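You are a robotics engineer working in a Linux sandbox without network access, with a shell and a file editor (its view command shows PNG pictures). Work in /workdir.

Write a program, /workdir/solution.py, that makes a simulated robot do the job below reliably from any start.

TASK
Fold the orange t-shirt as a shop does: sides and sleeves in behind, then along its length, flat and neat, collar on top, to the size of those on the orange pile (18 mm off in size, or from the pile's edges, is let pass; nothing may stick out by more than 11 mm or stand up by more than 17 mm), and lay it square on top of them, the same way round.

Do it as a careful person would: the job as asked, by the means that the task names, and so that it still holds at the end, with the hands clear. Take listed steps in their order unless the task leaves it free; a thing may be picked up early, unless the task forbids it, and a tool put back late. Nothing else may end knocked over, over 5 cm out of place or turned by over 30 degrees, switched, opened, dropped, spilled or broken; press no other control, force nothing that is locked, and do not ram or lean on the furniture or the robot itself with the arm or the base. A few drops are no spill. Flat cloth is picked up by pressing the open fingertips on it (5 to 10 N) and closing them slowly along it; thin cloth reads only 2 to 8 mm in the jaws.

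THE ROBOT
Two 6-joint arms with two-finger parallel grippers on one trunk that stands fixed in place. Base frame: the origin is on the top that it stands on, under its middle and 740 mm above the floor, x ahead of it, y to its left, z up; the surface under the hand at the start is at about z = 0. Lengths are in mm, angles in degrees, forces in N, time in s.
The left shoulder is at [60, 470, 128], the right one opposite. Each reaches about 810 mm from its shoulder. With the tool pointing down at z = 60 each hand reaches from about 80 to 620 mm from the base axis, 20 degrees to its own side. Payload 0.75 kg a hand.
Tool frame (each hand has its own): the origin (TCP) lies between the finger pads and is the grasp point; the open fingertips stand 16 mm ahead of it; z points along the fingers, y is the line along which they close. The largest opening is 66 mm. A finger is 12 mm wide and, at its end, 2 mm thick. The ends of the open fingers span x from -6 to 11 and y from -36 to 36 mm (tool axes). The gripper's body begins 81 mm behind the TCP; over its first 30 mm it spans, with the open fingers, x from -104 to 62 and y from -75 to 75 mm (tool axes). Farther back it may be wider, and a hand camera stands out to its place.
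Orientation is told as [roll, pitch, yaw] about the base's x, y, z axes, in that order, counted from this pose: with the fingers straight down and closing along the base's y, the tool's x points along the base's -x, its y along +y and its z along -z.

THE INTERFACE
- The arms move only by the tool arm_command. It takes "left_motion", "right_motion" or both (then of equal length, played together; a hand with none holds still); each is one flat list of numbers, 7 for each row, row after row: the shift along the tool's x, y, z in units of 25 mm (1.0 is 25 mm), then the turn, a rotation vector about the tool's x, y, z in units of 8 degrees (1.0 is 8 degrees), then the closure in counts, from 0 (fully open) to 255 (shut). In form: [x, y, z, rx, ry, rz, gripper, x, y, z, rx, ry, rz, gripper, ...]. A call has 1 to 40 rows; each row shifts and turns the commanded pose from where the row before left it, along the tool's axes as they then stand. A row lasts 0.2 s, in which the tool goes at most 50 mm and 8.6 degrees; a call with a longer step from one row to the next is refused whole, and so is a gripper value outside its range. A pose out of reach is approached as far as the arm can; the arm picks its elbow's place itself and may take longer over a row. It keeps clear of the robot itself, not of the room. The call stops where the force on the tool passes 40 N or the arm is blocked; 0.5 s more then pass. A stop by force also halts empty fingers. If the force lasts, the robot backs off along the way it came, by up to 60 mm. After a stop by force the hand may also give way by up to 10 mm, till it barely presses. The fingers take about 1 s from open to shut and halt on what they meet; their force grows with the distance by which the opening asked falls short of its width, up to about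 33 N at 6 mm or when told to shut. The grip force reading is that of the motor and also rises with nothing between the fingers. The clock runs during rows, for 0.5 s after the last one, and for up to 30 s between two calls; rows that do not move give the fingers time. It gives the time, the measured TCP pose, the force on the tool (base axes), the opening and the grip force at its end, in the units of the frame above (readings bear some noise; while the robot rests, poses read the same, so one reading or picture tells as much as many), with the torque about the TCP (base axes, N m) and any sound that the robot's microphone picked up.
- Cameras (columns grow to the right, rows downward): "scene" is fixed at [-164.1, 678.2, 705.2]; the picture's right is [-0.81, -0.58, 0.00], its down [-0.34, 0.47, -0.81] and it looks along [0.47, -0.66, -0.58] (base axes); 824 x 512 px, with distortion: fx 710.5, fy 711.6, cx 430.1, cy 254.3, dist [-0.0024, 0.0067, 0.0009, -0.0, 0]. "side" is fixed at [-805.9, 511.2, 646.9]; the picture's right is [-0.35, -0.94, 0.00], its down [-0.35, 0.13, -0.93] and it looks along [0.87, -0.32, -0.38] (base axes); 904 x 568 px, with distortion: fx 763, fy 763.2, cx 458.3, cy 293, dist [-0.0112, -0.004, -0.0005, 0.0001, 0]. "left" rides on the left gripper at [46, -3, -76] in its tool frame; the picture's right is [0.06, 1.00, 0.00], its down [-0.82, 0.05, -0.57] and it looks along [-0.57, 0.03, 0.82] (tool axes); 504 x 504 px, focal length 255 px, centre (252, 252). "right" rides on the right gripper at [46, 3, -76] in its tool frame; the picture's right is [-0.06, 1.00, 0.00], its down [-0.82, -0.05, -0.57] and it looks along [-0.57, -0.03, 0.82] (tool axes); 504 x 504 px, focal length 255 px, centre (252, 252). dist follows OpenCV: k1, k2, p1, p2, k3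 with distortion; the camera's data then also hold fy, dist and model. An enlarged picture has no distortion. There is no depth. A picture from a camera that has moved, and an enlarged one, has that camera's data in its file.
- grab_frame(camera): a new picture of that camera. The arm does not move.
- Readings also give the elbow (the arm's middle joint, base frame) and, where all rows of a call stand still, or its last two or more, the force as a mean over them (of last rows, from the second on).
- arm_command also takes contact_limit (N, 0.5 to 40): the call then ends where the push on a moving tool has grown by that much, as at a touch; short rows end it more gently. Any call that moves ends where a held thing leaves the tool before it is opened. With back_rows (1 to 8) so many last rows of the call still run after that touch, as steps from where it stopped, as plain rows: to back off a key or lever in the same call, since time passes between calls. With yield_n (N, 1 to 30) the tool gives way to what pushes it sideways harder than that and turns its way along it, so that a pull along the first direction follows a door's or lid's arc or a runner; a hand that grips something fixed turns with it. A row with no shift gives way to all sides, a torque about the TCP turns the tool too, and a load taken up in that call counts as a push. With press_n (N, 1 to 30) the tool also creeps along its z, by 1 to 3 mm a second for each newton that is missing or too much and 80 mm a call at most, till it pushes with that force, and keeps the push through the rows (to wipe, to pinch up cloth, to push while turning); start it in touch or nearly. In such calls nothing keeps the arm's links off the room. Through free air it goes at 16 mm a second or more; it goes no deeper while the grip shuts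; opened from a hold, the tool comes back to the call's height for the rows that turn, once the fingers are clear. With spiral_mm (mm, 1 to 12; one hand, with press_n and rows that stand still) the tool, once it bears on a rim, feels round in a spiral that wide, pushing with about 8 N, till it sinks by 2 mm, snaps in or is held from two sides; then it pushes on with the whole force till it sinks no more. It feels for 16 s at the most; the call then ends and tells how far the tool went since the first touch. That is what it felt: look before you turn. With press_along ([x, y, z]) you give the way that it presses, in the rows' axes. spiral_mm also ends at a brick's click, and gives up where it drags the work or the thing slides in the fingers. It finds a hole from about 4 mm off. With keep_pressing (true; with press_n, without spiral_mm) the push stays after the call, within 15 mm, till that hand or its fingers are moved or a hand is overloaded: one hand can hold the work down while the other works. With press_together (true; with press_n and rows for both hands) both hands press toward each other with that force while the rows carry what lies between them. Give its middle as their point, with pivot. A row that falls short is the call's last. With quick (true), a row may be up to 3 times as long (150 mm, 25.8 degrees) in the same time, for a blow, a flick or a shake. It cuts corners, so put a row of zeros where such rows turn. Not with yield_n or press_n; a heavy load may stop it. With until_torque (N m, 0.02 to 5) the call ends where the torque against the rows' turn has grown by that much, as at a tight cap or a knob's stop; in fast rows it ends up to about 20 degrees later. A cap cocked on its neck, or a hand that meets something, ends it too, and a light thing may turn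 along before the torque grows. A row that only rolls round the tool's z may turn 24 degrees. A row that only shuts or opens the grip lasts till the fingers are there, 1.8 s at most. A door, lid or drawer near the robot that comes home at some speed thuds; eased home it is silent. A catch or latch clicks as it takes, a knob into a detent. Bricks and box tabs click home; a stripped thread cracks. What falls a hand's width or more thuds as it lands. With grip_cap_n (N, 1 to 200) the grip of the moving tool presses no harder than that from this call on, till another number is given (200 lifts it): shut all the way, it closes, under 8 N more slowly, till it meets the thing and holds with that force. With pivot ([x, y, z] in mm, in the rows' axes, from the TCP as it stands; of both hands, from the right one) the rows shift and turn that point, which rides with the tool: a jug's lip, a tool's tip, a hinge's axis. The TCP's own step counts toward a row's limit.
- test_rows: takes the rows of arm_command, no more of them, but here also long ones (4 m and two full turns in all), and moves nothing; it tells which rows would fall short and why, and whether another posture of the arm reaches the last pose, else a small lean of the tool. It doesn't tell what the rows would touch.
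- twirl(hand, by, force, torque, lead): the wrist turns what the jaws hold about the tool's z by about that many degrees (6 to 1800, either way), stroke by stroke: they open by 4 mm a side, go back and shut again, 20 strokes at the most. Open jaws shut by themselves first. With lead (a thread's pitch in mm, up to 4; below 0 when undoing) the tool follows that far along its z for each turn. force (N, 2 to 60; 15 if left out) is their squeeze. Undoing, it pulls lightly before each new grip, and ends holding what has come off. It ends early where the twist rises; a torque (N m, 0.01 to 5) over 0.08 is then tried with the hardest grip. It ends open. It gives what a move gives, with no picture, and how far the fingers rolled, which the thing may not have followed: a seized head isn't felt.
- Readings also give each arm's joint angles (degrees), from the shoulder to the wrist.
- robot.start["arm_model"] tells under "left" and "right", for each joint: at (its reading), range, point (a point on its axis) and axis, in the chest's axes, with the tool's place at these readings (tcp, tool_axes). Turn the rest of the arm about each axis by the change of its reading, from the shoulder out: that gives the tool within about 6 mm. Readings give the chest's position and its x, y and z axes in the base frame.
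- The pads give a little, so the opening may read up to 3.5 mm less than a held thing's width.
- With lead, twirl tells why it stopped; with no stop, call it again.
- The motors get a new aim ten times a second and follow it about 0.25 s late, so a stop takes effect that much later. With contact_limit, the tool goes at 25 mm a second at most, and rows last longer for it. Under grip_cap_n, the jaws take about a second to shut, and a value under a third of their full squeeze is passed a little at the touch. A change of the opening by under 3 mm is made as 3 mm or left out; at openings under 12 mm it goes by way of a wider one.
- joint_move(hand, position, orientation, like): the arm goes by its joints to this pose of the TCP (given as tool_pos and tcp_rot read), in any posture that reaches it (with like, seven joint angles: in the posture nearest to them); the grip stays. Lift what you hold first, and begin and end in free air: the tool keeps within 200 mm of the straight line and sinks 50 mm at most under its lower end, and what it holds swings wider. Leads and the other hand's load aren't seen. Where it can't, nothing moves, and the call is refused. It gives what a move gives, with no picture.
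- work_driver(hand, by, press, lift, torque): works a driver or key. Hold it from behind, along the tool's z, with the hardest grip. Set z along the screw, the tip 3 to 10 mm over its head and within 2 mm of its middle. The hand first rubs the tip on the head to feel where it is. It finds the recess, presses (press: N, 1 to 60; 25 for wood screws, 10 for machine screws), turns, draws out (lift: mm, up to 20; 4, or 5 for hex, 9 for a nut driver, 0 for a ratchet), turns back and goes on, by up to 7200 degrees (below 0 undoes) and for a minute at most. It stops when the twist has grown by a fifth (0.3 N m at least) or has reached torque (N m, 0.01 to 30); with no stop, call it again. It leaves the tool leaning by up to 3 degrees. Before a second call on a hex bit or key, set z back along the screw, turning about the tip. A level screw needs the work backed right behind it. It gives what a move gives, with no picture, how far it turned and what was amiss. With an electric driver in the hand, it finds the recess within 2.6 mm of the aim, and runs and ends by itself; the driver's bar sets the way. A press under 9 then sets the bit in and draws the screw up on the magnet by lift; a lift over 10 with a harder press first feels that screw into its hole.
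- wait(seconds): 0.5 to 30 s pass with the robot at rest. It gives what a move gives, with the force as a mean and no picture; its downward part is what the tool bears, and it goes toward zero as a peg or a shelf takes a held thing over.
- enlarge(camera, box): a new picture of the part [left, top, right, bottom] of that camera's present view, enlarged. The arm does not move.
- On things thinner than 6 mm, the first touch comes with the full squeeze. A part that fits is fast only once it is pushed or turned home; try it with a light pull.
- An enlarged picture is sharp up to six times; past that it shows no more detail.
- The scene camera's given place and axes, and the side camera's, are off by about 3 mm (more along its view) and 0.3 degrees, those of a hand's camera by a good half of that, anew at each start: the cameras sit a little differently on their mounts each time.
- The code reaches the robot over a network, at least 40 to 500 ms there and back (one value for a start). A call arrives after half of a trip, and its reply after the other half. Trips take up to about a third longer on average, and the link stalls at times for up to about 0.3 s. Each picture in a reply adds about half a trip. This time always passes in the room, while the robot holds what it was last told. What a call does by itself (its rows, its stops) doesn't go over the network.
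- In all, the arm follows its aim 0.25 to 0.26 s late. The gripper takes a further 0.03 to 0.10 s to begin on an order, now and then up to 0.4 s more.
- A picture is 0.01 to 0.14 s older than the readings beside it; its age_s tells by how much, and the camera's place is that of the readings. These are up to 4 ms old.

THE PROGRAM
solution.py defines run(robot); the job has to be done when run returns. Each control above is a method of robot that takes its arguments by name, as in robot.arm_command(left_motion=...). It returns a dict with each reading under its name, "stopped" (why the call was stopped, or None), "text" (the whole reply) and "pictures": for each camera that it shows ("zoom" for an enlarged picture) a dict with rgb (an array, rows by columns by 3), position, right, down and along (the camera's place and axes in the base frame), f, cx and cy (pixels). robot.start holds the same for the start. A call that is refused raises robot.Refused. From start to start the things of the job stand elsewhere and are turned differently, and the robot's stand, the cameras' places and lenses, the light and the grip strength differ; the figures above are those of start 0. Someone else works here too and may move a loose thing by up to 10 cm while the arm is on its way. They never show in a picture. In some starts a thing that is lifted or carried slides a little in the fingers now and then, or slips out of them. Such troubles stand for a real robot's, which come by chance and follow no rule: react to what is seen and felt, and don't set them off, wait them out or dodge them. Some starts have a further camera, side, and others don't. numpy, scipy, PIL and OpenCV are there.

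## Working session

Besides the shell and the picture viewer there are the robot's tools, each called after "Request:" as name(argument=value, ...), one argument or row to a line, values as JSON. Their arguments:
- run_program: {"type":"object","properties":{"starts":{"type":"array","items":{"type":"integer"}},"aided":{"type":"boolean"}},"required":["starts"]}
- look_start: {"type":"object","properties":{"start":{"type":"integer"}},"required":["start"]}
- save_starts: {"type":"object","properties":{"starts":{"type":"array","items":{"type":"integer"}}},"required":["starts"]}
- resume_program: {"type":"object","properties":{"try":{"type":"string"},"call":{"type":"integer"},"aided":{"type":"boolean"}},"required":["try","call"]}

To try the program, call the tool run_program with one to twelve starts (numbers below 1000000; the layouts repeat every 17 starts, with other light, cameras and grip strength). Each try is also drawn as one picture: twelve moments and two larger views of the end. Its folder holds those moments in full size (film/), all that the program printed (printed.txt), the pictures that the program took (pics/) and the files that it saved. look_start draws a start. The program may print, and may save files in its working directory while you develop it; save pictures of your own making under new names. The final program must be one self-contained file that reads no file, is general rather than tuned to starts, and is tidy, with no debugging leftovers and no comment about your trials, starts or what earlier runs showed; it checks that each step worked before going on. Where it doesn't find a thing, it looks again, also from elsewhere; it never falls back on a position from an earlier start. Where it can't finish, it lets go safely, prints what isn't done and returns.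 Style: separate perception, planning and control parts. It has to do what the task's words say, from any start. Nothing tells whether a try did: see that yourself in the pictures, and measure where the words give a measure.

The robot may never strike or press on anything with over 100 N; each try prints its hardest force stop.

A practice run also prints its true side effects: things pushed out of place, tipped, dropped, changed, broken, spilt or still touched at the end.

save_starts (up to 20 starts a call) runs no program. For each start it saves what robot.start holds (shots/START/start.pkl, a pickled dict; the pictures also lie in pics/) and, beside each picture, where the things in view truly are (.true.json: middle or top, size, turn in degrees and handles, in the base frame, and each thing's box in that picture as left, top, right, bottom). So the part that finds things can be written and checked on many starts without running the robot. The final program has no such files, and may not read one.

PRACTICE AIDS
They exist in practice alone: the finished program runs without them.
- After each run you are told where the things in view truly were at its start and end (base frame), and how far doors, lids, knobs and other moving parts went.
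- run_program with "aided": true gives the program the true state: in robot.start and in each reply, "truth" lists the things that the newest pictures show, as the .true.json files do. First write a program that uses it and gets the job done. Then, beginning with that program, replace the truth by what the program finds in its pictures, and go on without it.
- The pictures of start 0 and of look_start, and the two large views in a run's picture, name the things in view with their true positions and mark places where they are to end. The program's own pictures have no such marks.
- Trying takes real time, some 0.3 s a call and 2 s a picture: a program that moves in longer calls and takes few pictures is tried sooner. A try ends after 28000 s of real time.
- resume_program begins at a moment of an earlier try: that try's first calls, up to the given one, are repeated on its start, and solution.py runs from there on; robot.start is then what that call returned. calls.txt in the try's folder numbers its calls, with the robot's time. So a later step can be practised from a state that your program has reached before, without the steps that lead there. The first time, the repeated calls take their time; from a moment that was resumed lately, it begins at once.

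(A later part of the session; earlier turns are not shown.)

```bash
cd /workdir && cat src/50_armplan.py src/52_routes.py
```

```text
# =============================================================================
# Planning: arm motions
# =============================================================================

# Spheres (x, y, z, radius) that cover a hand, in its tool frame.
HAND_SPHERES = np.array([(0, 0, -50, 32), (0, 50, -98, 30), (0, -50, -98, 30), (-74, 0, -112, 33),
                         (32, 0, -100, 30), (0, 0, -145, 45), (0, 0, -200, 45)], float)
ARM_RADII = np.r_[HAND_SPHERES[:, 3], [42.0] * 4]
# Spheres that cover the camera post between the arms and the arms' feet.
STAND_SPHERES = np.array([(0, 0, 10, 52), (0, 0, 70, 45)] + [(-0.2 * (z - 70), 0, z, 30) for z in range(120, 760, 40)]
                         + [(60, side * 470, z, radius) for side in (1, -1) for z, radius in ((-30, 115), (80, 75), (160, 55))],
                         float)
IMPOSSIBLE = 1e4                             # the cost of a pose that can't be had
TILT_STEP = 7.5
TILTS = TILT_STEP * np.stack(np.mgrid[-18:19, -18:19], -1)


def hand_spheres(tcp, axes):
    return tcp[..., None, :] + HAND_SPHERES[:, :3] @ np.swapaxes(axes, -1, -2)


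def sphere_gap(centres, radii, other_centres, other_radii):
    gaps = norm(centres[..., :, None, :] - other_centres[..., None, :, :]) - radii[:, None] - other_radii
    return gaps.min((-1, -2))


def clearance(tcp, axes, floor=0.0):
    """The gap between a hand's body and the table or the robot's stand."""
    centres = hand_spheres(tcp, axes)
    stand = sphere_gap(centres, HAND_SPHERES[:, 3], STAND_SPHERES[:, :3], STAND_SPHERES[:, 3])
    return np.minimum(stand, (centres[..., 1:, 2] - HAND_SPHERES[1:, 3]).min(-1) - floor)


def arm_spheres(hand, tcp, axes):
    """The middles of the spheres that cover a hand and its forearm."""
    elbow, wrist = arm_points(hand, inverse(hand, tcp, axes))[:2]
    forearm = wrist[..., None, :] + np.array([[0.2], [0.45], [0.7], [0.95]]) * (elbow - wrist)[..., None, :]
    return np.concatenate([hand_spheres(tcp, axes), forearm], -2)


def arms_gap(first, second):
    return sphere_gap(first, ARM_RADII, second, ARM_RADII)


def leaned(tilt, spin):
    """Tool axes: turned by `spin` about the vertical, then the fingers swung towards the `tilt` vector."""
    tilt = np.asarray(tilt, float)
    swing = from_rotvec(at_height(-left_of(tilt), 0.0).reshape(-1, 3)).reshape(tilt.shape[:-1] + (3, 3))
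    return swing @ turn(2, spin) @ TOOL_DOWN


def tilt_and_spin(axes):
    pointing = axes[:, 2]
    tilt = unit(pointing[:2]) * np.degrees(np.arccos(np.clip(-pointing[2], -1, 1)))
    return tilt, bearing(-(TOOL_DOWN @ leaned(tilt, 0.0).T @ axes)[:2, 0])


@dataclass
class Path:
    """Tool poses, close enough together to be joined by straight steps."""
    tcp: np.ndarray
    axes: np.ndarray

    def __add__(self, other):
        return Path(np.concatenate([self.tcp, other.tcp]), np.concatenate([self.axes, other.axes]))

    def at(self, index):
        """The poses at fractional indices."""
        low = np.clip(np.floor(index).astype(int), 0, len(self.tcp) - 2)
        part = (index - low)[:, None]
        twist = to_rotvec(np.swapaxes(self.axes[low], 1, 2) @ self.axes[low + 1])
        return Path(self.tcp[low] * (1 - part) + self.tcp[low + 1] * part, self.axes[low] @ from_rotvec(twist * part))

    def stretched(self, count):
        return self.at(np.linspace(0, len(self.tcp) - 1, count))

    def effort(self, speed, turning):
        """The rows that each step takes at these limits."""
        twist = to_rotvec(np.swapaxes(self.axes[:-1], 1, 2) @ self.axes[1:])
        return np.maximum(norm(np.diff(self.tcp, axis=0)) / speed, norm(twist) / turning)


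def straight_path(*poses):
    return Path(np.array([pose[0] for pose in poses]), np.array([pose[1] for pose in poses]))


def wrist_reach(joints):
    """How far the wrist is out from the shoulder's upright axis."""
    return (UPPER_ARM * np.sin(np.radians(joints[..., 1] + ARM_KINK))
            + FOREARM * np.sin(np.radians(joints[..., 1] + joints[..., 2])))


def free_path(hand, start, goal, floor=70.0):
    """A move through the air by the joints, raised where it would dip or graze the stand."""
    share = np.linspace(0.0, 1.0, 31)[:, None]
    first, last = inverse(hand, *start), inverse(hand, *goal)
    lowest = min(floor, start[0][2], goal[0][2]) - 2.0
    wanted = min(15.0, clearance(*start) - 1, clearance(*goal) - 1)
    best = None
    for draw_in in (0.0, 10.0, 20.0, 30.0, 45.0):
        joints = first + (last - first) * share + np.sin(np.pi * share) * [0, -draw_in, 0.4 * draw_in, 0, 0, 0]
        path = Path(*forward(hand, joints))
        slack = min(path.tcp[:, 2].min() - lowest, clearance(path.tcp, path.axes).min() - wanted,
                    wrist_reach(joints).min() - 60.0)
        if best is None or slack > best[0]:
            best = slack, path
        if slack >= 0:
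            break
    return best[1]


def carry_path(hand, tips, spins, first_tilt, last_tilt=None, wish=None, partner=None):
    """Tool poses that put the fingertips along `tips`, leaning no more than reach and room demand.

    Returns the path and its cost, which is above IMPOSSIBLE where some pose can't be had.
    """
    count = len(tips)
    spins = np.broadcast_to(spins, (count,))
    axes = leaned(TILTS, 0.0) @ (TOOL_DOWN @ turn(2, spins) @ TOOL_DOWN)[:, None, None]
    tcp = tips[:, None, None] - TIP * axes[..., 2]
    slack = joint_slack(inverse(hand, tcp, axes))
    wish = np.zeros((count, 2)) if wish is None else np.broadcast_to(wish, (count, 2))
    cost = (norm(TILTS - wish[:, None, None]) / 45.0) ** 2 + 0.02 * np.maximum(10 - slack, 0) ** 2 + IMPOSSIBLE * (slack < 0)
    able = slack >= 0
    gap = np.zeros(slack.shape)
    gap[able] = clearance(tcp[able], axes[able])
    if partner is not None:
        others = arm_spheres(OTHER[hand], partner.tcp, partner.axes)[np.nonzero(able)[0]]
        gap[able] = np.minimum(gap[able], arms_gap(arm_spheres(hand, tcp[able], axes[able]), others) - 10)
    cost += 0.02 * np.maximum(18 - gap, 0) ** 2 + IMPOSSIBLE * (gap < 0)
    for end, tilt in ((0, first_tilt), (-1, last_tilt)):
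        if tilt is not None:
            cost[end] = 100.0 * norm(TILTS - tilt) ** 2
            cost[end] -= cost[end].min()
    near = np.mgrid[-2:3, -2:3]
    penalty = 0.12 * (near ** 2).sum(0) ** 1.5
    for k in range(1, count):
        cost[k] += ndimage.grey_erosion(cost[k - 1], structure=-penalty, mode="constant", cval=1e9)
    cell = np.array(np.unravel_index(cost[-1].argmin(), TILTS.shape[:2]))
    total, chosen = cost[-1].min(), [TILTS[tuple(cell)]]
    for k in range(count - 2, -1, -1):
        around = np.pad(cost[k], 2, constant_values=1e9)[cell[0]:cell[0] + 5, cell[1]:cell[1] + 5] + penalty
        cell = cell + np.unravel_index(around.argmin(), (5, 5)) - 2
        chosen.append(TILTS[tuple(cell)])
    tilts = ndimage.gaussian_filter1d(np.array(chosen[::-1]), 1.0, axis=0, mode="nearest")
    tilts[0] = first_tilt
    if last_tilt is not None:
        tilts[-1] = last_tilt
    axes = leaned(tilts, spins)
    return Path(tips - TIP * axes[..., 2], axes), total


@dataclass
class Pinch:
    """A place to pinch, and the bearing along which the fingers should close, give or take `leeway`."""
    point: np.ndarray
    closing: float
    leeway: float = 45.0

    def options(self, hand):
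        """Ways to set both fingertips down there, as (cost, tilt, spin): the best for each way round the hand."""
        off, flip, lean = (part.ravel() for part in np.meshgrid(
            np.linspace(-self.leeway, self.leeway, 2 * int(np.ceil(self.leeway / 7.5)) + 1), [0.0, 180.0],
            np.arange(-60.0, 61.0, TILT_STEP / 2)))
        spin = wrap(self.closing - 90.0 + off + flip)
        tilt = heading(spin) * lean[:, None]
        axes = leaned(tilt, spin)
        tcp = self.point - TIP * axes[..., 2]
        joints = inverse(hand, tcp, axes)
        slack = np.minimum(joint_slack(joints), joint_slack(inverse(hand, tcp + 50 * UP, axes)))
        gap = clearance(tcp, axes, self.point[2])
        cost = ((lean / 25.0) ** 2 + (off / 30.0) ** 2 + (joints[:, 5] / 120.0) ** 2
                + 0.02 * np.maximum(10 - slack, 0) ** 2 + 0.01 * np.maximum(18 - gap, 0) ** 2)
        cost[(slack < 0) | (gap < 4)] = np.inf
        best = [np.where(flip == way, cost, np.inf).argmin() for way in (0.0, 180.0)]
        return sorted(((cost[k], tilt[k], spin[k]) for k in set(best) if np.isfinite(cost[k])), key=lambda option: option[0])

    def cost(self, hand):
        return min([option[0] for option in self.options(hand)], default=np.inf)


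def plan_carry(routes, starts, turns, ends=None):
    """Paths for one or both hands along their fingertip routes, and the cost of them.

    `starts` gives each hand's possible first (cost, tilt, spin); `turns` is how far the cloth has turned at each point.
    """
    best = None, np.inf
    for order in itertools.permutations(routes):
        paths, total, partner = {}, 0.0, None
        for hand in order:
            found = None, np.inf
            for share, (cost, tilt, spin) in itertools.product((1.0, 0.5, 0.0), starts[hand]):
                cost = cost + (1 - share) * np.abs(turns).max()
                if cost < found[1] and (share == 1.0 or found[1] > IMPOSSIBLE / 50):
                    path, effort = carry_path(hand, routes[hand], spin + share * turns, tilt,
                                              wish=(ends or {}).get(hand), partner=partner)
                    found = min(found, (path, cost + effort), key=lambda option: option[1])
            partner = paths[hand] = found[0]
            total += found[1]
        if total < best[1]:
            best = paths, total
        if best[1] < IMPOSSIBLE / 50:
            break
    return best


class Lookouts:
    """A stock of arm postures from which a hand's camera looks down on the table."""

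    def __init__(self, calibration):
        self.stock = {}
        random = np.random.default_rng(0)
        for hand in HANDS:
            joints = random.uniform([-72, -28, 26, -60, 25, -160], [72, 55, 140, 60, 118, 160], (120000, 6))
            _, wrist, tcp, axes = arm_points(hand, joints)
            keep = ((tcp[:, 0] > 120) & (tcp[:, 0] < 520) & (tcp[:, 2] > 170) & (axes[:, 2, 2] < -0.4)
                    & (SIDE[hand] * tcp[:, 1] > 120) & (SIDE[hand] * tcp[:, 1] < 460) & (SIDE[hand] * wrist[:, 1] > 120)
                    & (wrist_reach(joints) > 140))
            joints, tcp, axes = joints[keep][:7000], tcp[keep][:7000], axes[keep][:7000]
            keep = clearance(tcp, axes) > 40
            self.stock[hand] = (joints[keep],) + calibration.camera_on_tool(hand, tcp[keep], axes[keep])

    def quality(self, hand, points):
        """How well each posture sees each point: 0 is not at all, 1 is from straight above."""
        _, position, axes = self.stock[hand]
        sight = points - position[:, None]
        local = sight @ axes
        pixels = np.clip(local[..., :2] / np.maximum(local[..., 2:], 1.0) * 255.0 + 252.0, 0, 503).astype(int)
        window = cv2.erode(HAND_WINDOW, np.ones((13, 13), np.uint8))
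        distance = norm(sight)
        return window[pixels[..., 1], pixels[..., 0]] * (0.5 - 0.5 * sight[..., 2] / distance) * (1 - distance / 5000)

    def choose(self, hand, points, seen, now, avoid=()):
        """The posture that adds most to what is `seen` of the points, and what is seen with it."""
        joints, quality = self.stock[hand][0], self.quality(hand, points)
        gain = np.maximum(quality, seen).mean(1) + 0.15 * quality.mean(1) - 1.5e-4 * np.abs(joints - now).max(1)
        for other in avoid:
            gain -= 0.3 * np.exp(-(norm((joints - other) * [1.5, 1.5, 1, 1.5, 1, 0.5]) / 50.0) ** 2)
        best = gain.argmax()
        return joints[best], np.maximum(quality[best], seen)



# =============================================================================
# Planning: where to hold the shirt, and the fingertips' routes
# =============================================================================

OPENING = 33.0                               # of the fingers, for a pinch
HEM_GRIP, SLEEVE_GRIP = HEM_CORNER + [13.0, -21.0], SLEEVE_TIP + [-5.0, -29.0]
HEM_END_GRIP, SHOULDER_GRIP = HEM_CORNER + [21.0, -13.0], np.array([183.0, 128.0])
COLLAR_GRIP = np.array([209.0, 74.0])        # on the strip that is left when the sides are folded in


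@dataclass
class Hold:
    """Two places at which to take up the shirt."""
    points: np.ndarray                       # on the table
    closing: float                           # the bearing along which the fingers close
    grips: np.ndarray                        # in the pattern, as seen once the shirt lies on its front
    side: int                                # the side that is held (sleeve first, then hem), or 0 for an end
    exact: bool                              # whether the cloth lies flat at both


def find_holds(matcher, frame, parts):
    """The ways to take up a shirt that lies in this frame, of which these parts are known to lie flat."""
    mirror = -1 if matcher.face_up(frame) else 1
    kinds = [(side, 90.0, [(SLEEVE_TIP, SLEEVE_GRIP, (0.2, 1), side), (HEM_CORNER, HEM_GRIP, (-1, 0.7), side)]) for side in (1, -1)]
    if "collar" in parts:
        kinds.append((0, 0.0, [(np.array([204.0, 130.0]), SHOULDER_GRIP, (1, 0.5), side) for side in (1, -1)]))
    if "hem" in parts:
        kinds.append((0, 0.0, [(HEM_CORNER, HEM_END_GRIP, (-1, 1), side) for side in (1, -1)]))
    holds = []
    for side, angle, corners in kinds:
        closing, points, grips, flat = bearing(frame.ahead) + angle, [], [], []
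        for corner, grip, outward, way in corners:
            corner, grip = mirrored(corner, way), mirrored(grip, way)
            place, lies_flat = matcher.corner(frame, corner, mirrored(outward, way))
            if place is None:
                break
            points.append(fingers_fit(matcher.top, place + (grip - corner) @ frame.axes(), closing, OPENING))
            grips.append(corner + frame.local(points[-1]) - frame.local(place) if lies_flat else frame.local(points[-1]))
            flat.append(lies_flat)
        else:
            grips = np.array(grips)
            stretch = norm(grips[0] - grips[1]) - norm(points[0] - points[1])
            grips -= max(stretch - 12.0, 0.0) / 2 * unit(grips - grips.mean(0))
            holds.append(Hold(np.array(points), closing, mirrored(grips, mirror), side * mirror, all(flat)))
    return holds


def drawing_way(grips):
    """The direction in the pattern along which the shirt is drawn out when it is held at these grips."""
    square = left_of(unit(grips[0] - grips[1]))
    square = square * np.sign(square @ grips.mean(0))
    return unit(square + V['skew'] * np.round(square))


def hanging_depth(grips):
    """How far the shirt hangs down from the middle between two grips."""
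    return np.max((grips.mean(0) - PATTERN_POLYGON) @ drawing_way(grips))


def laying_routes(tips, ends, way, depth, run_up=40.0, lift=14, descent=10):
    """Routes that lift the cloth till it hangs free, then draw it along `way` while they lower it to `ends`.

    Returns the routes, and how far the line between the hands has turned at each of their points.
    """
    hands, way = list(tips), at_height(way, 0.0)
    first, last = np.array([tips[hand] for hand in hands]), np.array([ends[hand] for hand in hands])
    top = at_height(last.mean(0) - way * (depth + run_up), depth + 30.0)
    share = np.linspace(0.0, 1.0, lift + 1)
    middle = first.mean(0) + (top - first.mean(0)) * np.column_stack([share, share, np.sin(share * np.pi / 2)])
    middle = np.vstack([middle, np.linspace(top, last.mean(0), descent + 1)[1:]])

    first_arm, last_arm = first[0] - first.mean(0), last[0] - last.mean(0)
    lead = last_arm @ way
    aside = (last_arm - lead * way)[:2]
    facing = SIDE[hands[0]] * 90.0
    share = ease(share * 1.15)
    turns = share * (wrap(bearing(aside) - facing) - wrap(bearing(first_arm) - facing)) * (len(hands) - 1)
    length = norm(first_arm[:2]) + share * (norm(aside) - norm(first_arm[:2]))
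    rising = at_height(heading(bearing(first_arm) + turns) * length[:, None], first_arm[2] + share * (lead - first_arm[2]))
    swing = np.linspace(0.0, np.pi / 2, descent + 1)[1:, None]
    sinking = at_height(aside, 0.0) + lead * (np.cos(swing) * UP + np.sin(swing) * way) + np.sin(swing) * last_arm[2] * UP
    arms = np.vstack([rising, sinking])
    turns = np.r_[turns, turns[-1] + wrap(bearing(sinking) - bearing(aside)) * (len(hands) - 1)]
    return {hand: middle + sign * arms for hand, sign in zip(hands, (1, -1))}, turns


def slack_when_drawn(height):
    """How much shorter cloth comes out along the table for being drawn from this height."""
    return 0.028 * height ** 1.5


def folding_route(start, end, height, count=13):
    """An arch from a pinch to where that bit of cloth is to lie once it is folded over."""
    share = np.linspace(0.0, 1.0, count)[:, None]
    peak = 1 - np.sqrt((2 * share - 1) ** 2 + 0.04)
    return start + (end - start) * share + UP * height * (peak - peak[0]) / (peak.max() - peak[0])


def towing_track(packet, goal, grip, straight, sweep, count=25):
    """The way for one grip that brings the packet, trailing behind it like a cart, from its place to the goal.

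    The last `straight` mm run straight on. Returns the grip's places and how far the packet has turned at each.
    """
    boom = norm(grip) + (packet.length ** 2 + packet.width ** 2) / 12 / norm(grip)
    first, last = unit(grip @ packet.axes()), unit(grip @ goal.axes())
    start, end = packet.point(*grip) - boom * first, goal.point(*grip) - boom * last
    bend = end - straight * last
    span = norm(bend - start)
    curve = CubicHermiteSpline([0.0, 1.0], [start, bend], [first * span * sweep[0], last * span * sweep[1]])
    share = np.linspace(0.0, 1.0, 120)
    axle, ahead = np.vstack([curve(share), end]), np.vstack([unit(curve(share, 1)), last])
    turns = np.unwrap(wrap(bearing(ahead) - bearing(first)), period=360.0)
    track = resample(np.column_stack([axle + boom * ahead, turns]), count)
    return track[:, :2], track[:, 2]
```

```bash
cd /workdir && cat src/55_site.py src/70_rig.py src/75_skills.py
```

```text
# =============================================================================
# Planning: where to lay the cloth
# =============================================================================

class Reach:
    """How hard a place is for a hand: about the lean in degrees that it takes at the table, over 60 if it's too far."""
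    HEIGHTS = np.arange(10.0, 611.0, 120.0)

    def __init__(self):
        self.grid = Grid((-200.0, -700.0), (900.0, 700.0), 20.0)
        self.strain = np.array([self._layer(z) for z in self.HEIGHTS])

    def _layer(self, z):
        tips = at_height(self.grid.points(), z)
        outward = bearing(tips - SHOULDER["left"])
        most = np.interp(z, [10.0, 250.0, 450.0], [60.0, 95.0, 115.0])
        strain = np.full(self.grid.shape, np.nan)
        for lean, aside in itertools.product(np.linspace(0.0, most, 13), (0, -35, 35, -70, 70, 180)):
            todo = np.isnan(strain) & (norm(tips - SHOULDER["left"]) < 830)
            axes = leaned(heading(outward[todo] + aside) * lean, outward[todo])
            tcp = tips[todo] - TIP * axes[..., 2]
            able = joint_slack(inverse("left", tcp, axes) * [1, 1, 1, 1, 1, 0]) > 1.5
            able[able] = clearance(tcp[able], axes[able]) > 6
            strain[todo] = np.where(able, lean * 60.0 / most, np.nan)
        beyond = ndimage.distance_transform_edt(np.isnan(strain)) * self.grid.step
        return np.where(np.isnan(strain), 58.0 + 0.5 * beyond, strain)

    def __call__(self, hand, points):
        column, row = np.moveaxis(self.grid.to_pixels(points[..., :2] * [1, SIDE[hand]]), -1, 0)
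        level = (points[..., 2] - self.HEIGHTS[0]) / (self.HEIGHTS[1] - self.HEIGHTS[0])
        return ndimage.map_coordinates(self.strain, [level, row, column], order=1, mode="nearest")


class Placements:
    """Many ways to lay a frame on the table, to be costed all at once."""

    def __init__(self, step=16.0, angles=np.arange(0.0, 360.0, 7.5)):
        x, y, angle = (part.ravel() for part in np.meshgrid(np.arange(130.0, 620.0, step), np.arange(-320.0, 321.0, step), angles))
        self.centre, self.angle, self.ahead = np.column_stack([x, y]), angle, heading(angle)

    def points(self, local):
        """Points given as (along, across, height), for every placement."""
        along, across, height = np.asarray(local, float).T
        flat = self.centre[:, None] + along[:, None] * self.ahead[:, None] + across[:, None] * left_of(self.ahead)[:, None]
        return at_height(flat, height)

    def best(self, cost):
        index = cost.argmin()
        return shirt_frame(self.centre[index], self.angle[index]), cost[index]


PULLS = (0.0, 50.0, 100.0, 150.0, 200.0)     # how far the strip may be drawn along before it is folded in half


def side_grips(side):
    return mirrored([SLEEVE_GRIP, HEM_GRIP], side)


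def crossed_arms(line):
    """A cost for the bearing from the right hand to the left one."""
    return (np.maximum(np.abs(wrap(line - 90.0)) - 70.0, 0) / 15.0) ** 2


class Site:
    """The free part of the table, and the best places on it for each job."""

    def __init__(self, table, pile, reach):
        self.table, self.pile, self.reach = table, pile, reach
        self.grid = Grid((-400.0, -800.0), (1100.0, 800.0), 10.0)
        points = self.grid.points()
        self.to_edge = depth_inside(table, points)
        stand = [norm(points) - 48.0] + [norm(points - SHOULDER[hand][:2]) - 110.0 for hand in HANDS]
        self.to_things = np.min(stand + [-depth_inside(pile.corners(), points)], 0)
        self.placements = Placements()

    def above(self, place, gap):
        """The point this far above whatever lies at a place."""
        on_pile = depth_inside(self.pile.corners(30.0), place) > 0
        return at_height(place, gap + on_pile * (self.pile.height + 6.0))

    def crowding(self, points, from_things, from_edge):
        """A cost for points that are nearer than this to things or to the table's edge."""
        near = np.maximum(from_things - self.grid.sample(self.to_things, points), 0).max(-1)
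        over = np.maximum(from_edge - self.grid.sample(self.to_edge, points), 0).max(-1)
        return (near / 15.0) ** 2 + (over / 15.0) ** 2

    def strain(self, hand, local):
        return (self.reach(hand, self.placements.points(local)).max(1) / 40.0) ** 4

    def pair_strain(self, first, second):
        """The strain of two hands on two sets of points, shared out the better way."""
        return np.min([self.strain(hand, first) + self.strain(OTHER[hand], second) for hand in HANDS], 0)

    def pinch_strain(self, hand, grip, closing):
        """The cost of a pinch: both fingertips must touch, so the hand can only lean across the line of closing."""
        points = self.placements.points([at_height(grip, 10.0)])[:, 0]
        askew = np.abs(wrap(2 * (bearing(points - SHOULDER[hand]) - self.placements.angle - closing - 90.0))) / 2
        need = self.reach(hand, points)
        cost = np.min([(need / np.cos(np.radians(np.clip(askew - off, 0, 80))) / 35.0) ** 4 + (off / 25.0) ** 2 for off in (0, 15, 30, 45)], 0)
        return cost + self.crowding(points[:, None], 45.0, 35.0)

    def crossing(self, hand, grips):
        """The cost of crossed arms when `hand` has the first of two grips."""
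        line = self.placements.angle + bearing(SIDE[hand] * (grips[0] - grips[1]))
        return crossed_arms(line)

    def taking_cost(self, hand, grips, closing):
        return (self.pinch_strain(hand, grips[0], closing) + self.pinch_strain(OTHER[hand], grips[1], closing)
                + self.crossing(hand, grips))

    def cloth_cost(self, held_side):
        """The cost of crowding the flat shirt, less the side that is held last."""
        cloth = np.vstack([PATTERN.points[::10], PATTERN_POLYGON, 0.8 * PATTERN.points[::16]])
        cloth[:, 1] -= held_side * np.maximum(held_side * cloth[:, 1] - self.pile.width / 2, 0)
        return self.crowding(self.placements.points(at_height(cloth, 0.0)), 25.0, 0.0)

    @cache
    def halving_cost(self):
        """How ill each placement suits the fold along the length and the way from there to the pile."""
        along, across = COLLAR_GRIP
        grips, costs = np.array([(along, across), (along, -across)]), []
        for hand in HANDS:
            carrying = [0.006 * pull + sum(self.strain(who, [(along + pull, side * across, 25), (pull, side * across, 190),
                                                             (pull - along, side * across, 25)]) / 2
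                                           for who, side in ((hand, 1), (OTHER[hand], -1))) for pull in PULLS]
            costs.append(self.taking_cost(hand, grips, 0.0) + np.min(carrying, 0))
        return np.min(costs, 0) + (wrap(self.placements.angle + 180.0 - bearing(self.pile.ahead)) / 110.0) ** 2

    def flap_strain(self, hand, side):
        """The cost of putting down a side flap when `hand` has its sleeve."""
        return sum(self.strain(who, [(along, side * (self.pile.width - across), 12)]) / 2
                   for who, (along, across) in ((hand, SLEEVE_GRIP), (OTHER[hand], HEM_GRIP)))

    @cache
    def folding_cost(self, hand, side):
        """How ill each placement suits the folds, when it is laid by this side with `hand` at the sleeve."""
        other_side = np.min([self.taking_cost(who, side_grips(-side), 90.0) + self.flap_strain(who, -side) for who in HANDS], 0)
        return self.cloth_cost(side) + self.flap_strain(hand, side) + other_side + self.halving_cost()

    def laying_cost(self, hand, grips, way, depth):
        """The cost of drawing out cloth along `way` that `hand` holds at the first grip, the other hand at the second."""
        cost = self.crossing(hand, grips)
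        for who, grip in zip((hand, OTHER[hand]), grips):
            drop = depth + (grip - grips.mean(0)) @ way
            cost = cost + self.strain(who, [(*(grip - way * part * drop), 20 + part * drop) for part in (0, 0.5, 1)]) / 2
        return cost + self.crowding(self.placements.points(at_height(grips.mean(0) - np.outer([1.0, 1.1], way) * depth, 0.0)), 20.0, -200.0) / 4

    def holding_cost(self, hand, grips):
        return self.laying_cost(hand, grips, drawing_way(grips), hanging_depth(grips))

    @cache
    def finishing_cost(self, hand, side):
        return np.min(self.holding_cost(hand, side_grips(side)) + self.folding_cost(hand, side))

    @cache
    def staging_cost(self, held_side):
        """How ill each placement suits being taken up once more, by a side that was not held."""
        onward = [self.taking_cost(hand, side_grips(side), 90.0) + self.finishing_cost(hand, side if held_side else -side)
                  for hand in HANDS for side in (1, -1) if side != held_side]
        return self.cloth_cost(held_side) / 2 + np.min(onward, 0)

    def lay_options(self, holds):
        """Ways to lay the shirt from these holds, the best first: (cost, hold, hands, goal, whether folding follows)."""
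        options = []
        for hold, hand in itertools.product(holds, HANDS):
            hands = (hand, OTHER[hand])
            cost = sum(Pinch(point, hold.closing).cost(who) for who, point in zip(hands, hold.points))
            cost += crossed_arms(bearing(SIDE[hand] * (hold.points[0] - hold.points[1])))
            cost += self.crowding(hold.points, 30.0, 20.0)
            if cost < 60.0:
                laying = cost + self.holding_cost(hand, hold.grips)
                goal, cost = self.placements.best(laying + self.staging_cost(hold.side))
                options.append((cost + (12.0 if hold.side else 24.0), hold, hands, goal, False))
                if hold.side and hold.exact:
                    goal, cost = self.placements.best(laying + self.folding_cost(hand, hold.side))
                    options.append((cost, hold, hands, goal, True))
        return sorted(options, key=lambda option: option[0])

    def for_shaking_out(self, span, depth=330.0):
        """Where to lay cloth held at two far corners: their middle and the way to draw it."""
        half = span / 2
        grips = np.array([(0.0, half), (0.0, -half)])
        cloth = [(0, across, 0) for across in np.linspace(-half, half, 7)]
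        cloth += [(-part * depth, across * half, 0) for part in (0.35, 0.7, 1.0) for across in np.linspace(-1, 1, 5) * (1.05 - 0.45 * part)]
        cost = self.crowding(self.placements.points(cloth), 10.0, 0.0) / 4
        cost += self.crowding(self.placements.points([(-0.55 * depth, across, 0) for across in (-190, 0, 190)]), 50.0, 60.0) / 2
        cost += self.pair_strain([(-60, 170, 10), (-270, 130, 10)], [(-60, -170, 10), (-270, -130, 10)])
        return self.placements.best(cost + np.minimum(*(self.laying_cost(hand, grips, np.array([1.0, 0.0]), depth) for hand in HANDS)))[0]

    def for_drawing_out(self, hand, length=560.0):
        """Where to draw out cloth that hangs from one hand: the place of its tail and the way to go."""
        run = length - 70.0
        cost = self.strain(hand, [(0, 0, length + 30), (run / 2, 0, length / 2), (run, 0, 80)]) / 2
        cost += self.strain(OTHER[hand], [(-20, 0, 10), (60, 60, 10), (60, -60, 10), (140, 0, 10)]) * 3
        cost += self.crowding(self.placements.points([(along, 0, 0) for along in (0, 80, 160)]), 110.0, 100.0) / 6
        cost += self.crowding(self.placements.points([(along, 0, 0) for along in np.linspace(200, run, 5)]), 50.0, 60.0) / 40
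        cost += 2.0 * (1 - SIDE[hand] * self.placements.ahead[:, 1]) ** 2
        return self.placements.best(cost)[0]

# =============================================================================
# Control
# =============================================================================

OPEN, SHUT = 0, 255
FULL_OPENING = 66.0


def closure_for(opening):
    return int(round(255 * (1 - opening / FULL_OPENING)))


class Rig:
    """The two arms and the cameras, in true (calibrated) coordinates."""

    def __init__(self, robot):
        self.robot = robot
        self.reading = robot.start
        self.calibration = Calibration(robot.start)
        self.aim = {hand: read_pose(robot.start, hand) for hand in HANDS}
        self.closure = {hand: closure_for(min(self.gap(hand), FULL_OPENING)) for hand in HANDS}

    def gap(self, hand):
        return self.reading[hand + "_finger_gap"]

    def joints(self, hand):
        return inverse(hand, *read_pose(self.reading, hand)) + self.calibration.joint_offsets(hand)

    def pose(self, hand):
        return forward(hand, self.joints(hand))

    def target(self, hand):
        """The pose that the hand was last told to take."""
        return forward(hand, inverse(hand, *self.aim[hand]) + self.calibration.joint_offsets(hand))

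    def tip(self, hand):
        tcp, axes = self.pose(hand)
        return tcp + TIP * axes[:, 2]

    def look(self, camera):
        return View(camera, self.robot.grab_frame(camera=camera)["pictures"][camera], self.calibration)

    def zoom(self, camera, box):
        reply = self.robot.enlarge(camera=camera, box=[int(edge) for edge in box])
        return View(camera, reply["pictures"]["zoom"], self.calibration)

    def send(self, rows, **options):
        """Play rows (shift, turn and closure for each hand); returns whether all of them were done."""
        motions = {hand + "_motion": np.round(np.asarray(part, float) / [25, 25, 25, 8, 8, 8, 1], 5).ravel().tolist()
                   for hand, part in rows.items()}
        self.reading = self.robot.arm_command(**motions, **options)
        done = not self.reading["stopped"] and "out of reach" not in self.reading["text"]
        for hand, part in rows.items():
            tcp, axes = self.aim[hand]
            for row in np.asarray(part, float):
                tcp, axes = tcp + axes @ row[:3], axes @ from_rotvec(row[3:6])
            self.closure[hand] = int(part[-1][6])
            self.aim[hand] = (tcp, axes) if done and "press_n" not in options else read_pose(self.reading, hand)
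        return done

    def follow(self, paths, speed=45.0, turning=8.0, closure=None, rest=0, **options):
        """Move the hands together along their paths, at most `speed` mm and `turning` degrees a row."""
        count = max(len(path.tcp) for path in paths.values())
        paths = {hand: path.stretched(count) for hand, path in paths.items()}
        effort = np.max([path.effort(speed, turning) for path in paths.values()], 0)
        effort = np.r_[0.0, np.cumsum(effort + 1e-6)]
        steps = np.ones(int(np.ceil(effort[-1] + 0.8 * (effort[-1] > 1.2))))
        steps[[0, -1]] = 0.6
        index = np.interp(np.cumsum(steps) / steps.sum() * effort[-1], effort, np.arange(count))
        rows = {}
        for hand, path in paths.items():
            told = self._as_told(hand, path.at(np.r_[index, [count - 1.0] * rest]))
            grip = np.full(len(told), (closure or {}).get(hand, self.closure[hand]))
            rows[hand] = np.column_stack([told, grip])
        longest = max(max(norm(part[:, :3]).max() / 50.0, norm(part[:, 3:6]).max() / 8.6) for part in rows.values())
        if longest > 0.995:
            options["quick"] = True
        return all(self.send({hand: part[first:first + 40] for hand, part in rows.items()}, **options)
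                   for first in range(0, len(index) + rest, 40))

    def _as_told(self, hand, path):
        """The steps, in the tool's own axes, that make the true hand pass through these poses."""
        joints = nearest_joints(hand, path.tcp, path.axes) - self.calibration.joint_offsets(hand)
        joints = nearest_joints(hand, *forward(hand, joints))
        told = straight_path(self.aim[hand]) + Path(*forward(hand, joints))
        before = np.swapaxes(told.axes[:-1], 1, 2)
        return np.column_stack([np.einsum("nij,nj->ni", before, np.diff(told.tcp, axis=0)),
                                to_rotvec(before @ told.axes[1:])])

    def travel(self, goals, closure=None, rest=0):
        """Move empty hands through the air to these poses, one after the other if they would meet."""
        paths = {hand: free_path(hand, self.target(hand), goal, floor=110.0) for hand, goal in goals.items()}
        turns = [list(paths)]
        if len(paths) == 2:
            spheres = {hand: arm_spheres(hand, path.tcp, path.axes) for hand, path in paths.items()}
            if arms_gap(*spheres.values())[3:-3].min() < 5.0:
                first = max(paths, key=lambda hand: min(arms_gap(spheres[hand], spheres[OTHER[hand]][0]).min(),
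                                                        arms_gap(spheres[hand][-1], spheres[OTHER[hand]]).min()))
                turns = [[first], [OTHER[first]]]
        return all([self.follow({hand: paths[hand] for hand in hands}, speed=70.0, turning=16.0, closure=closure, rest=rest)
                    for hands in turns])

    def shift(self, shifts, **options):
        """Move the hands by these vectors without turning them."""
        paths = {}
        for hand, vector in shifts.items():
            tcp, axes = self.target(hand)
            paths[hand] = straight_path((tcp, axes), (tcp + vector, axes))
        return self.follow(paths, **options)

    def fingers(self, closures, rows=1, **options):
        """Open or shut the fingers over so many rows."""
        still = {hand: np.column_stack([np.zeros((rows, 6)), np.round(np.linspace(self.closure[hand], goal, rows + 1)[1:])])
                 for hand, goal in closures.items()}
        return self.send(still, **options)



class Handler:
    """What the hands can do with cloth: look at it, pinch it, carry it and let it go."""
    OPENING = 26.0
    PRESS_DEPTH = 5.0                        # how far below the surface the soft arm is sent, to press on it
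    HOVER = 18.0

    def __init__(self, rig):
        self.rig = rig
        self.lookouts = Lookouts(rig.calibration)
        self.holding = set()

    def look_at(self, points, rounds=1, hands=HANDS, used=None):
        """Pictures of these points, from places that differ."""
        rig, seen, views = self.rig, np.zeros(len(points)), []
        used = {hand: [] for hand in hands} if used is None else used
        for _ in range(rounds):
            goals = {}
            for hand in hands:
                joints, seen = self.lookouts.choose(hand, points, seen, rig.joints(hand), used[hand])
                used[hand].append(joints)
                goals[hand] = forward(hand, joints)
            rig.travel(goals, closure={hand: OPEN for hand in hands}, rest=1)
            views += [rig.look(hand) for hand in hands]
        return views

    def start_of(self, hand):
        """A holding hand's fingertips, and its posture as the only way to begin a path."""
        tcp, axes = self.rig.target(hand)
        return tcp + TIP * axes[:, 2], [(0.0,) + tilt_and_spin(axes)]

    def aim_error(self, hand, pose):
        return pose[0] + TIP * pose[1][:, 2] - self.rig.tip(hand)

    def pinch(self, poses, opening=OPENING):
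        """Set the open fingertips down in these poses, press, and close them; raises Trouble if one stays empty."""
        rig = self.rig
        goals = {hand: (tcp + 55.0 * UP, axes) for hand, (tcp, axes) in poses.items()}
        for hand in set(HANDS) - set(poses) - self.holding:
            goals[hand] = parked(hand)
        rig.travel(goals, closure={hand: closure_for(opening) for hand in poses})
        rig.follow({hand: straight_path(rig.target(hand), (tcp + self.HOVER * UP, axes)) for hand, (tcp, axes) in poses.items()},
                   speed=25.0)
        rig.shift({hand: self.aim_error(hand, pose) - self.PRESS_DEPTH * UP for hand, pose in poses.items()}, speed=12.0)
        high = {hand: -self.aim_error(hand, pose)[2] - 4.0 for hand, pose in poses.items()}
        if max(high.values()) > 0:
            rig.shift({hand: -UP * (excess + 3.0) for hand, excess in high.items() if excess > 0}, speed=12.0)
        rig.fingers({hand: SHUT for hand in poses})
        self.holding |= set(poses)
        trace("pinched", *[x for h in poses for x in (h, self.aim_error(h, poses[h]), rig.gap(h), tilt_and_spin(poses[h][1])[0])])
        self.check_hold()

    def check_hold(self):
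        empty = [hand for hand in self.holding if self.rig.gap(hand) < 0.8]
        if empty:
            raise Trouble("the %s hand holds no cloth" % empty[0])

    def carry(self, paths, speed=40.0, rest=0):
        done = self.rig.follow(paths, speed=speed, rest=rest)
        self.check_hold()
        if not done:
            raise Trouble("the arms were stopped on their way")

    def settle(self, paths, sink):
        """Take out the arms' lag at the end of their paths, and go this much lower."""
        self.rig.shift({hand: self.aim_error(hand, (path.tcp[-1], path.axes[-1])) - sink * UP for hand, path in paths.items()},
                       speed=12.0)

    def let_go(self, hands=None, opening=30.0):
        hands = list(self.holding if hands is None else hands)
        if hands:
            self.rig.fingers({hand: closure_for(opening) for hand in hands})
            self.holding -= set(hands)
            paths = {}
            for hand in hands:
                tip, ((_, tilt, spin),) = self.start_of(hand)
                paths[hand] = carry_path(hand, np.linspace(tip, tip + 70.0 * UP, 5), spin, tilt, wish=tilt)[0]
            self.rig.follow(paths, speed=30.0)


def parked(hand):
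    """A pose on the hand's own side, out of the other one's way."""
    return np.array([330.0, SIDE[hand] * 450.0, 260.0]), TOOL_DOWN
```

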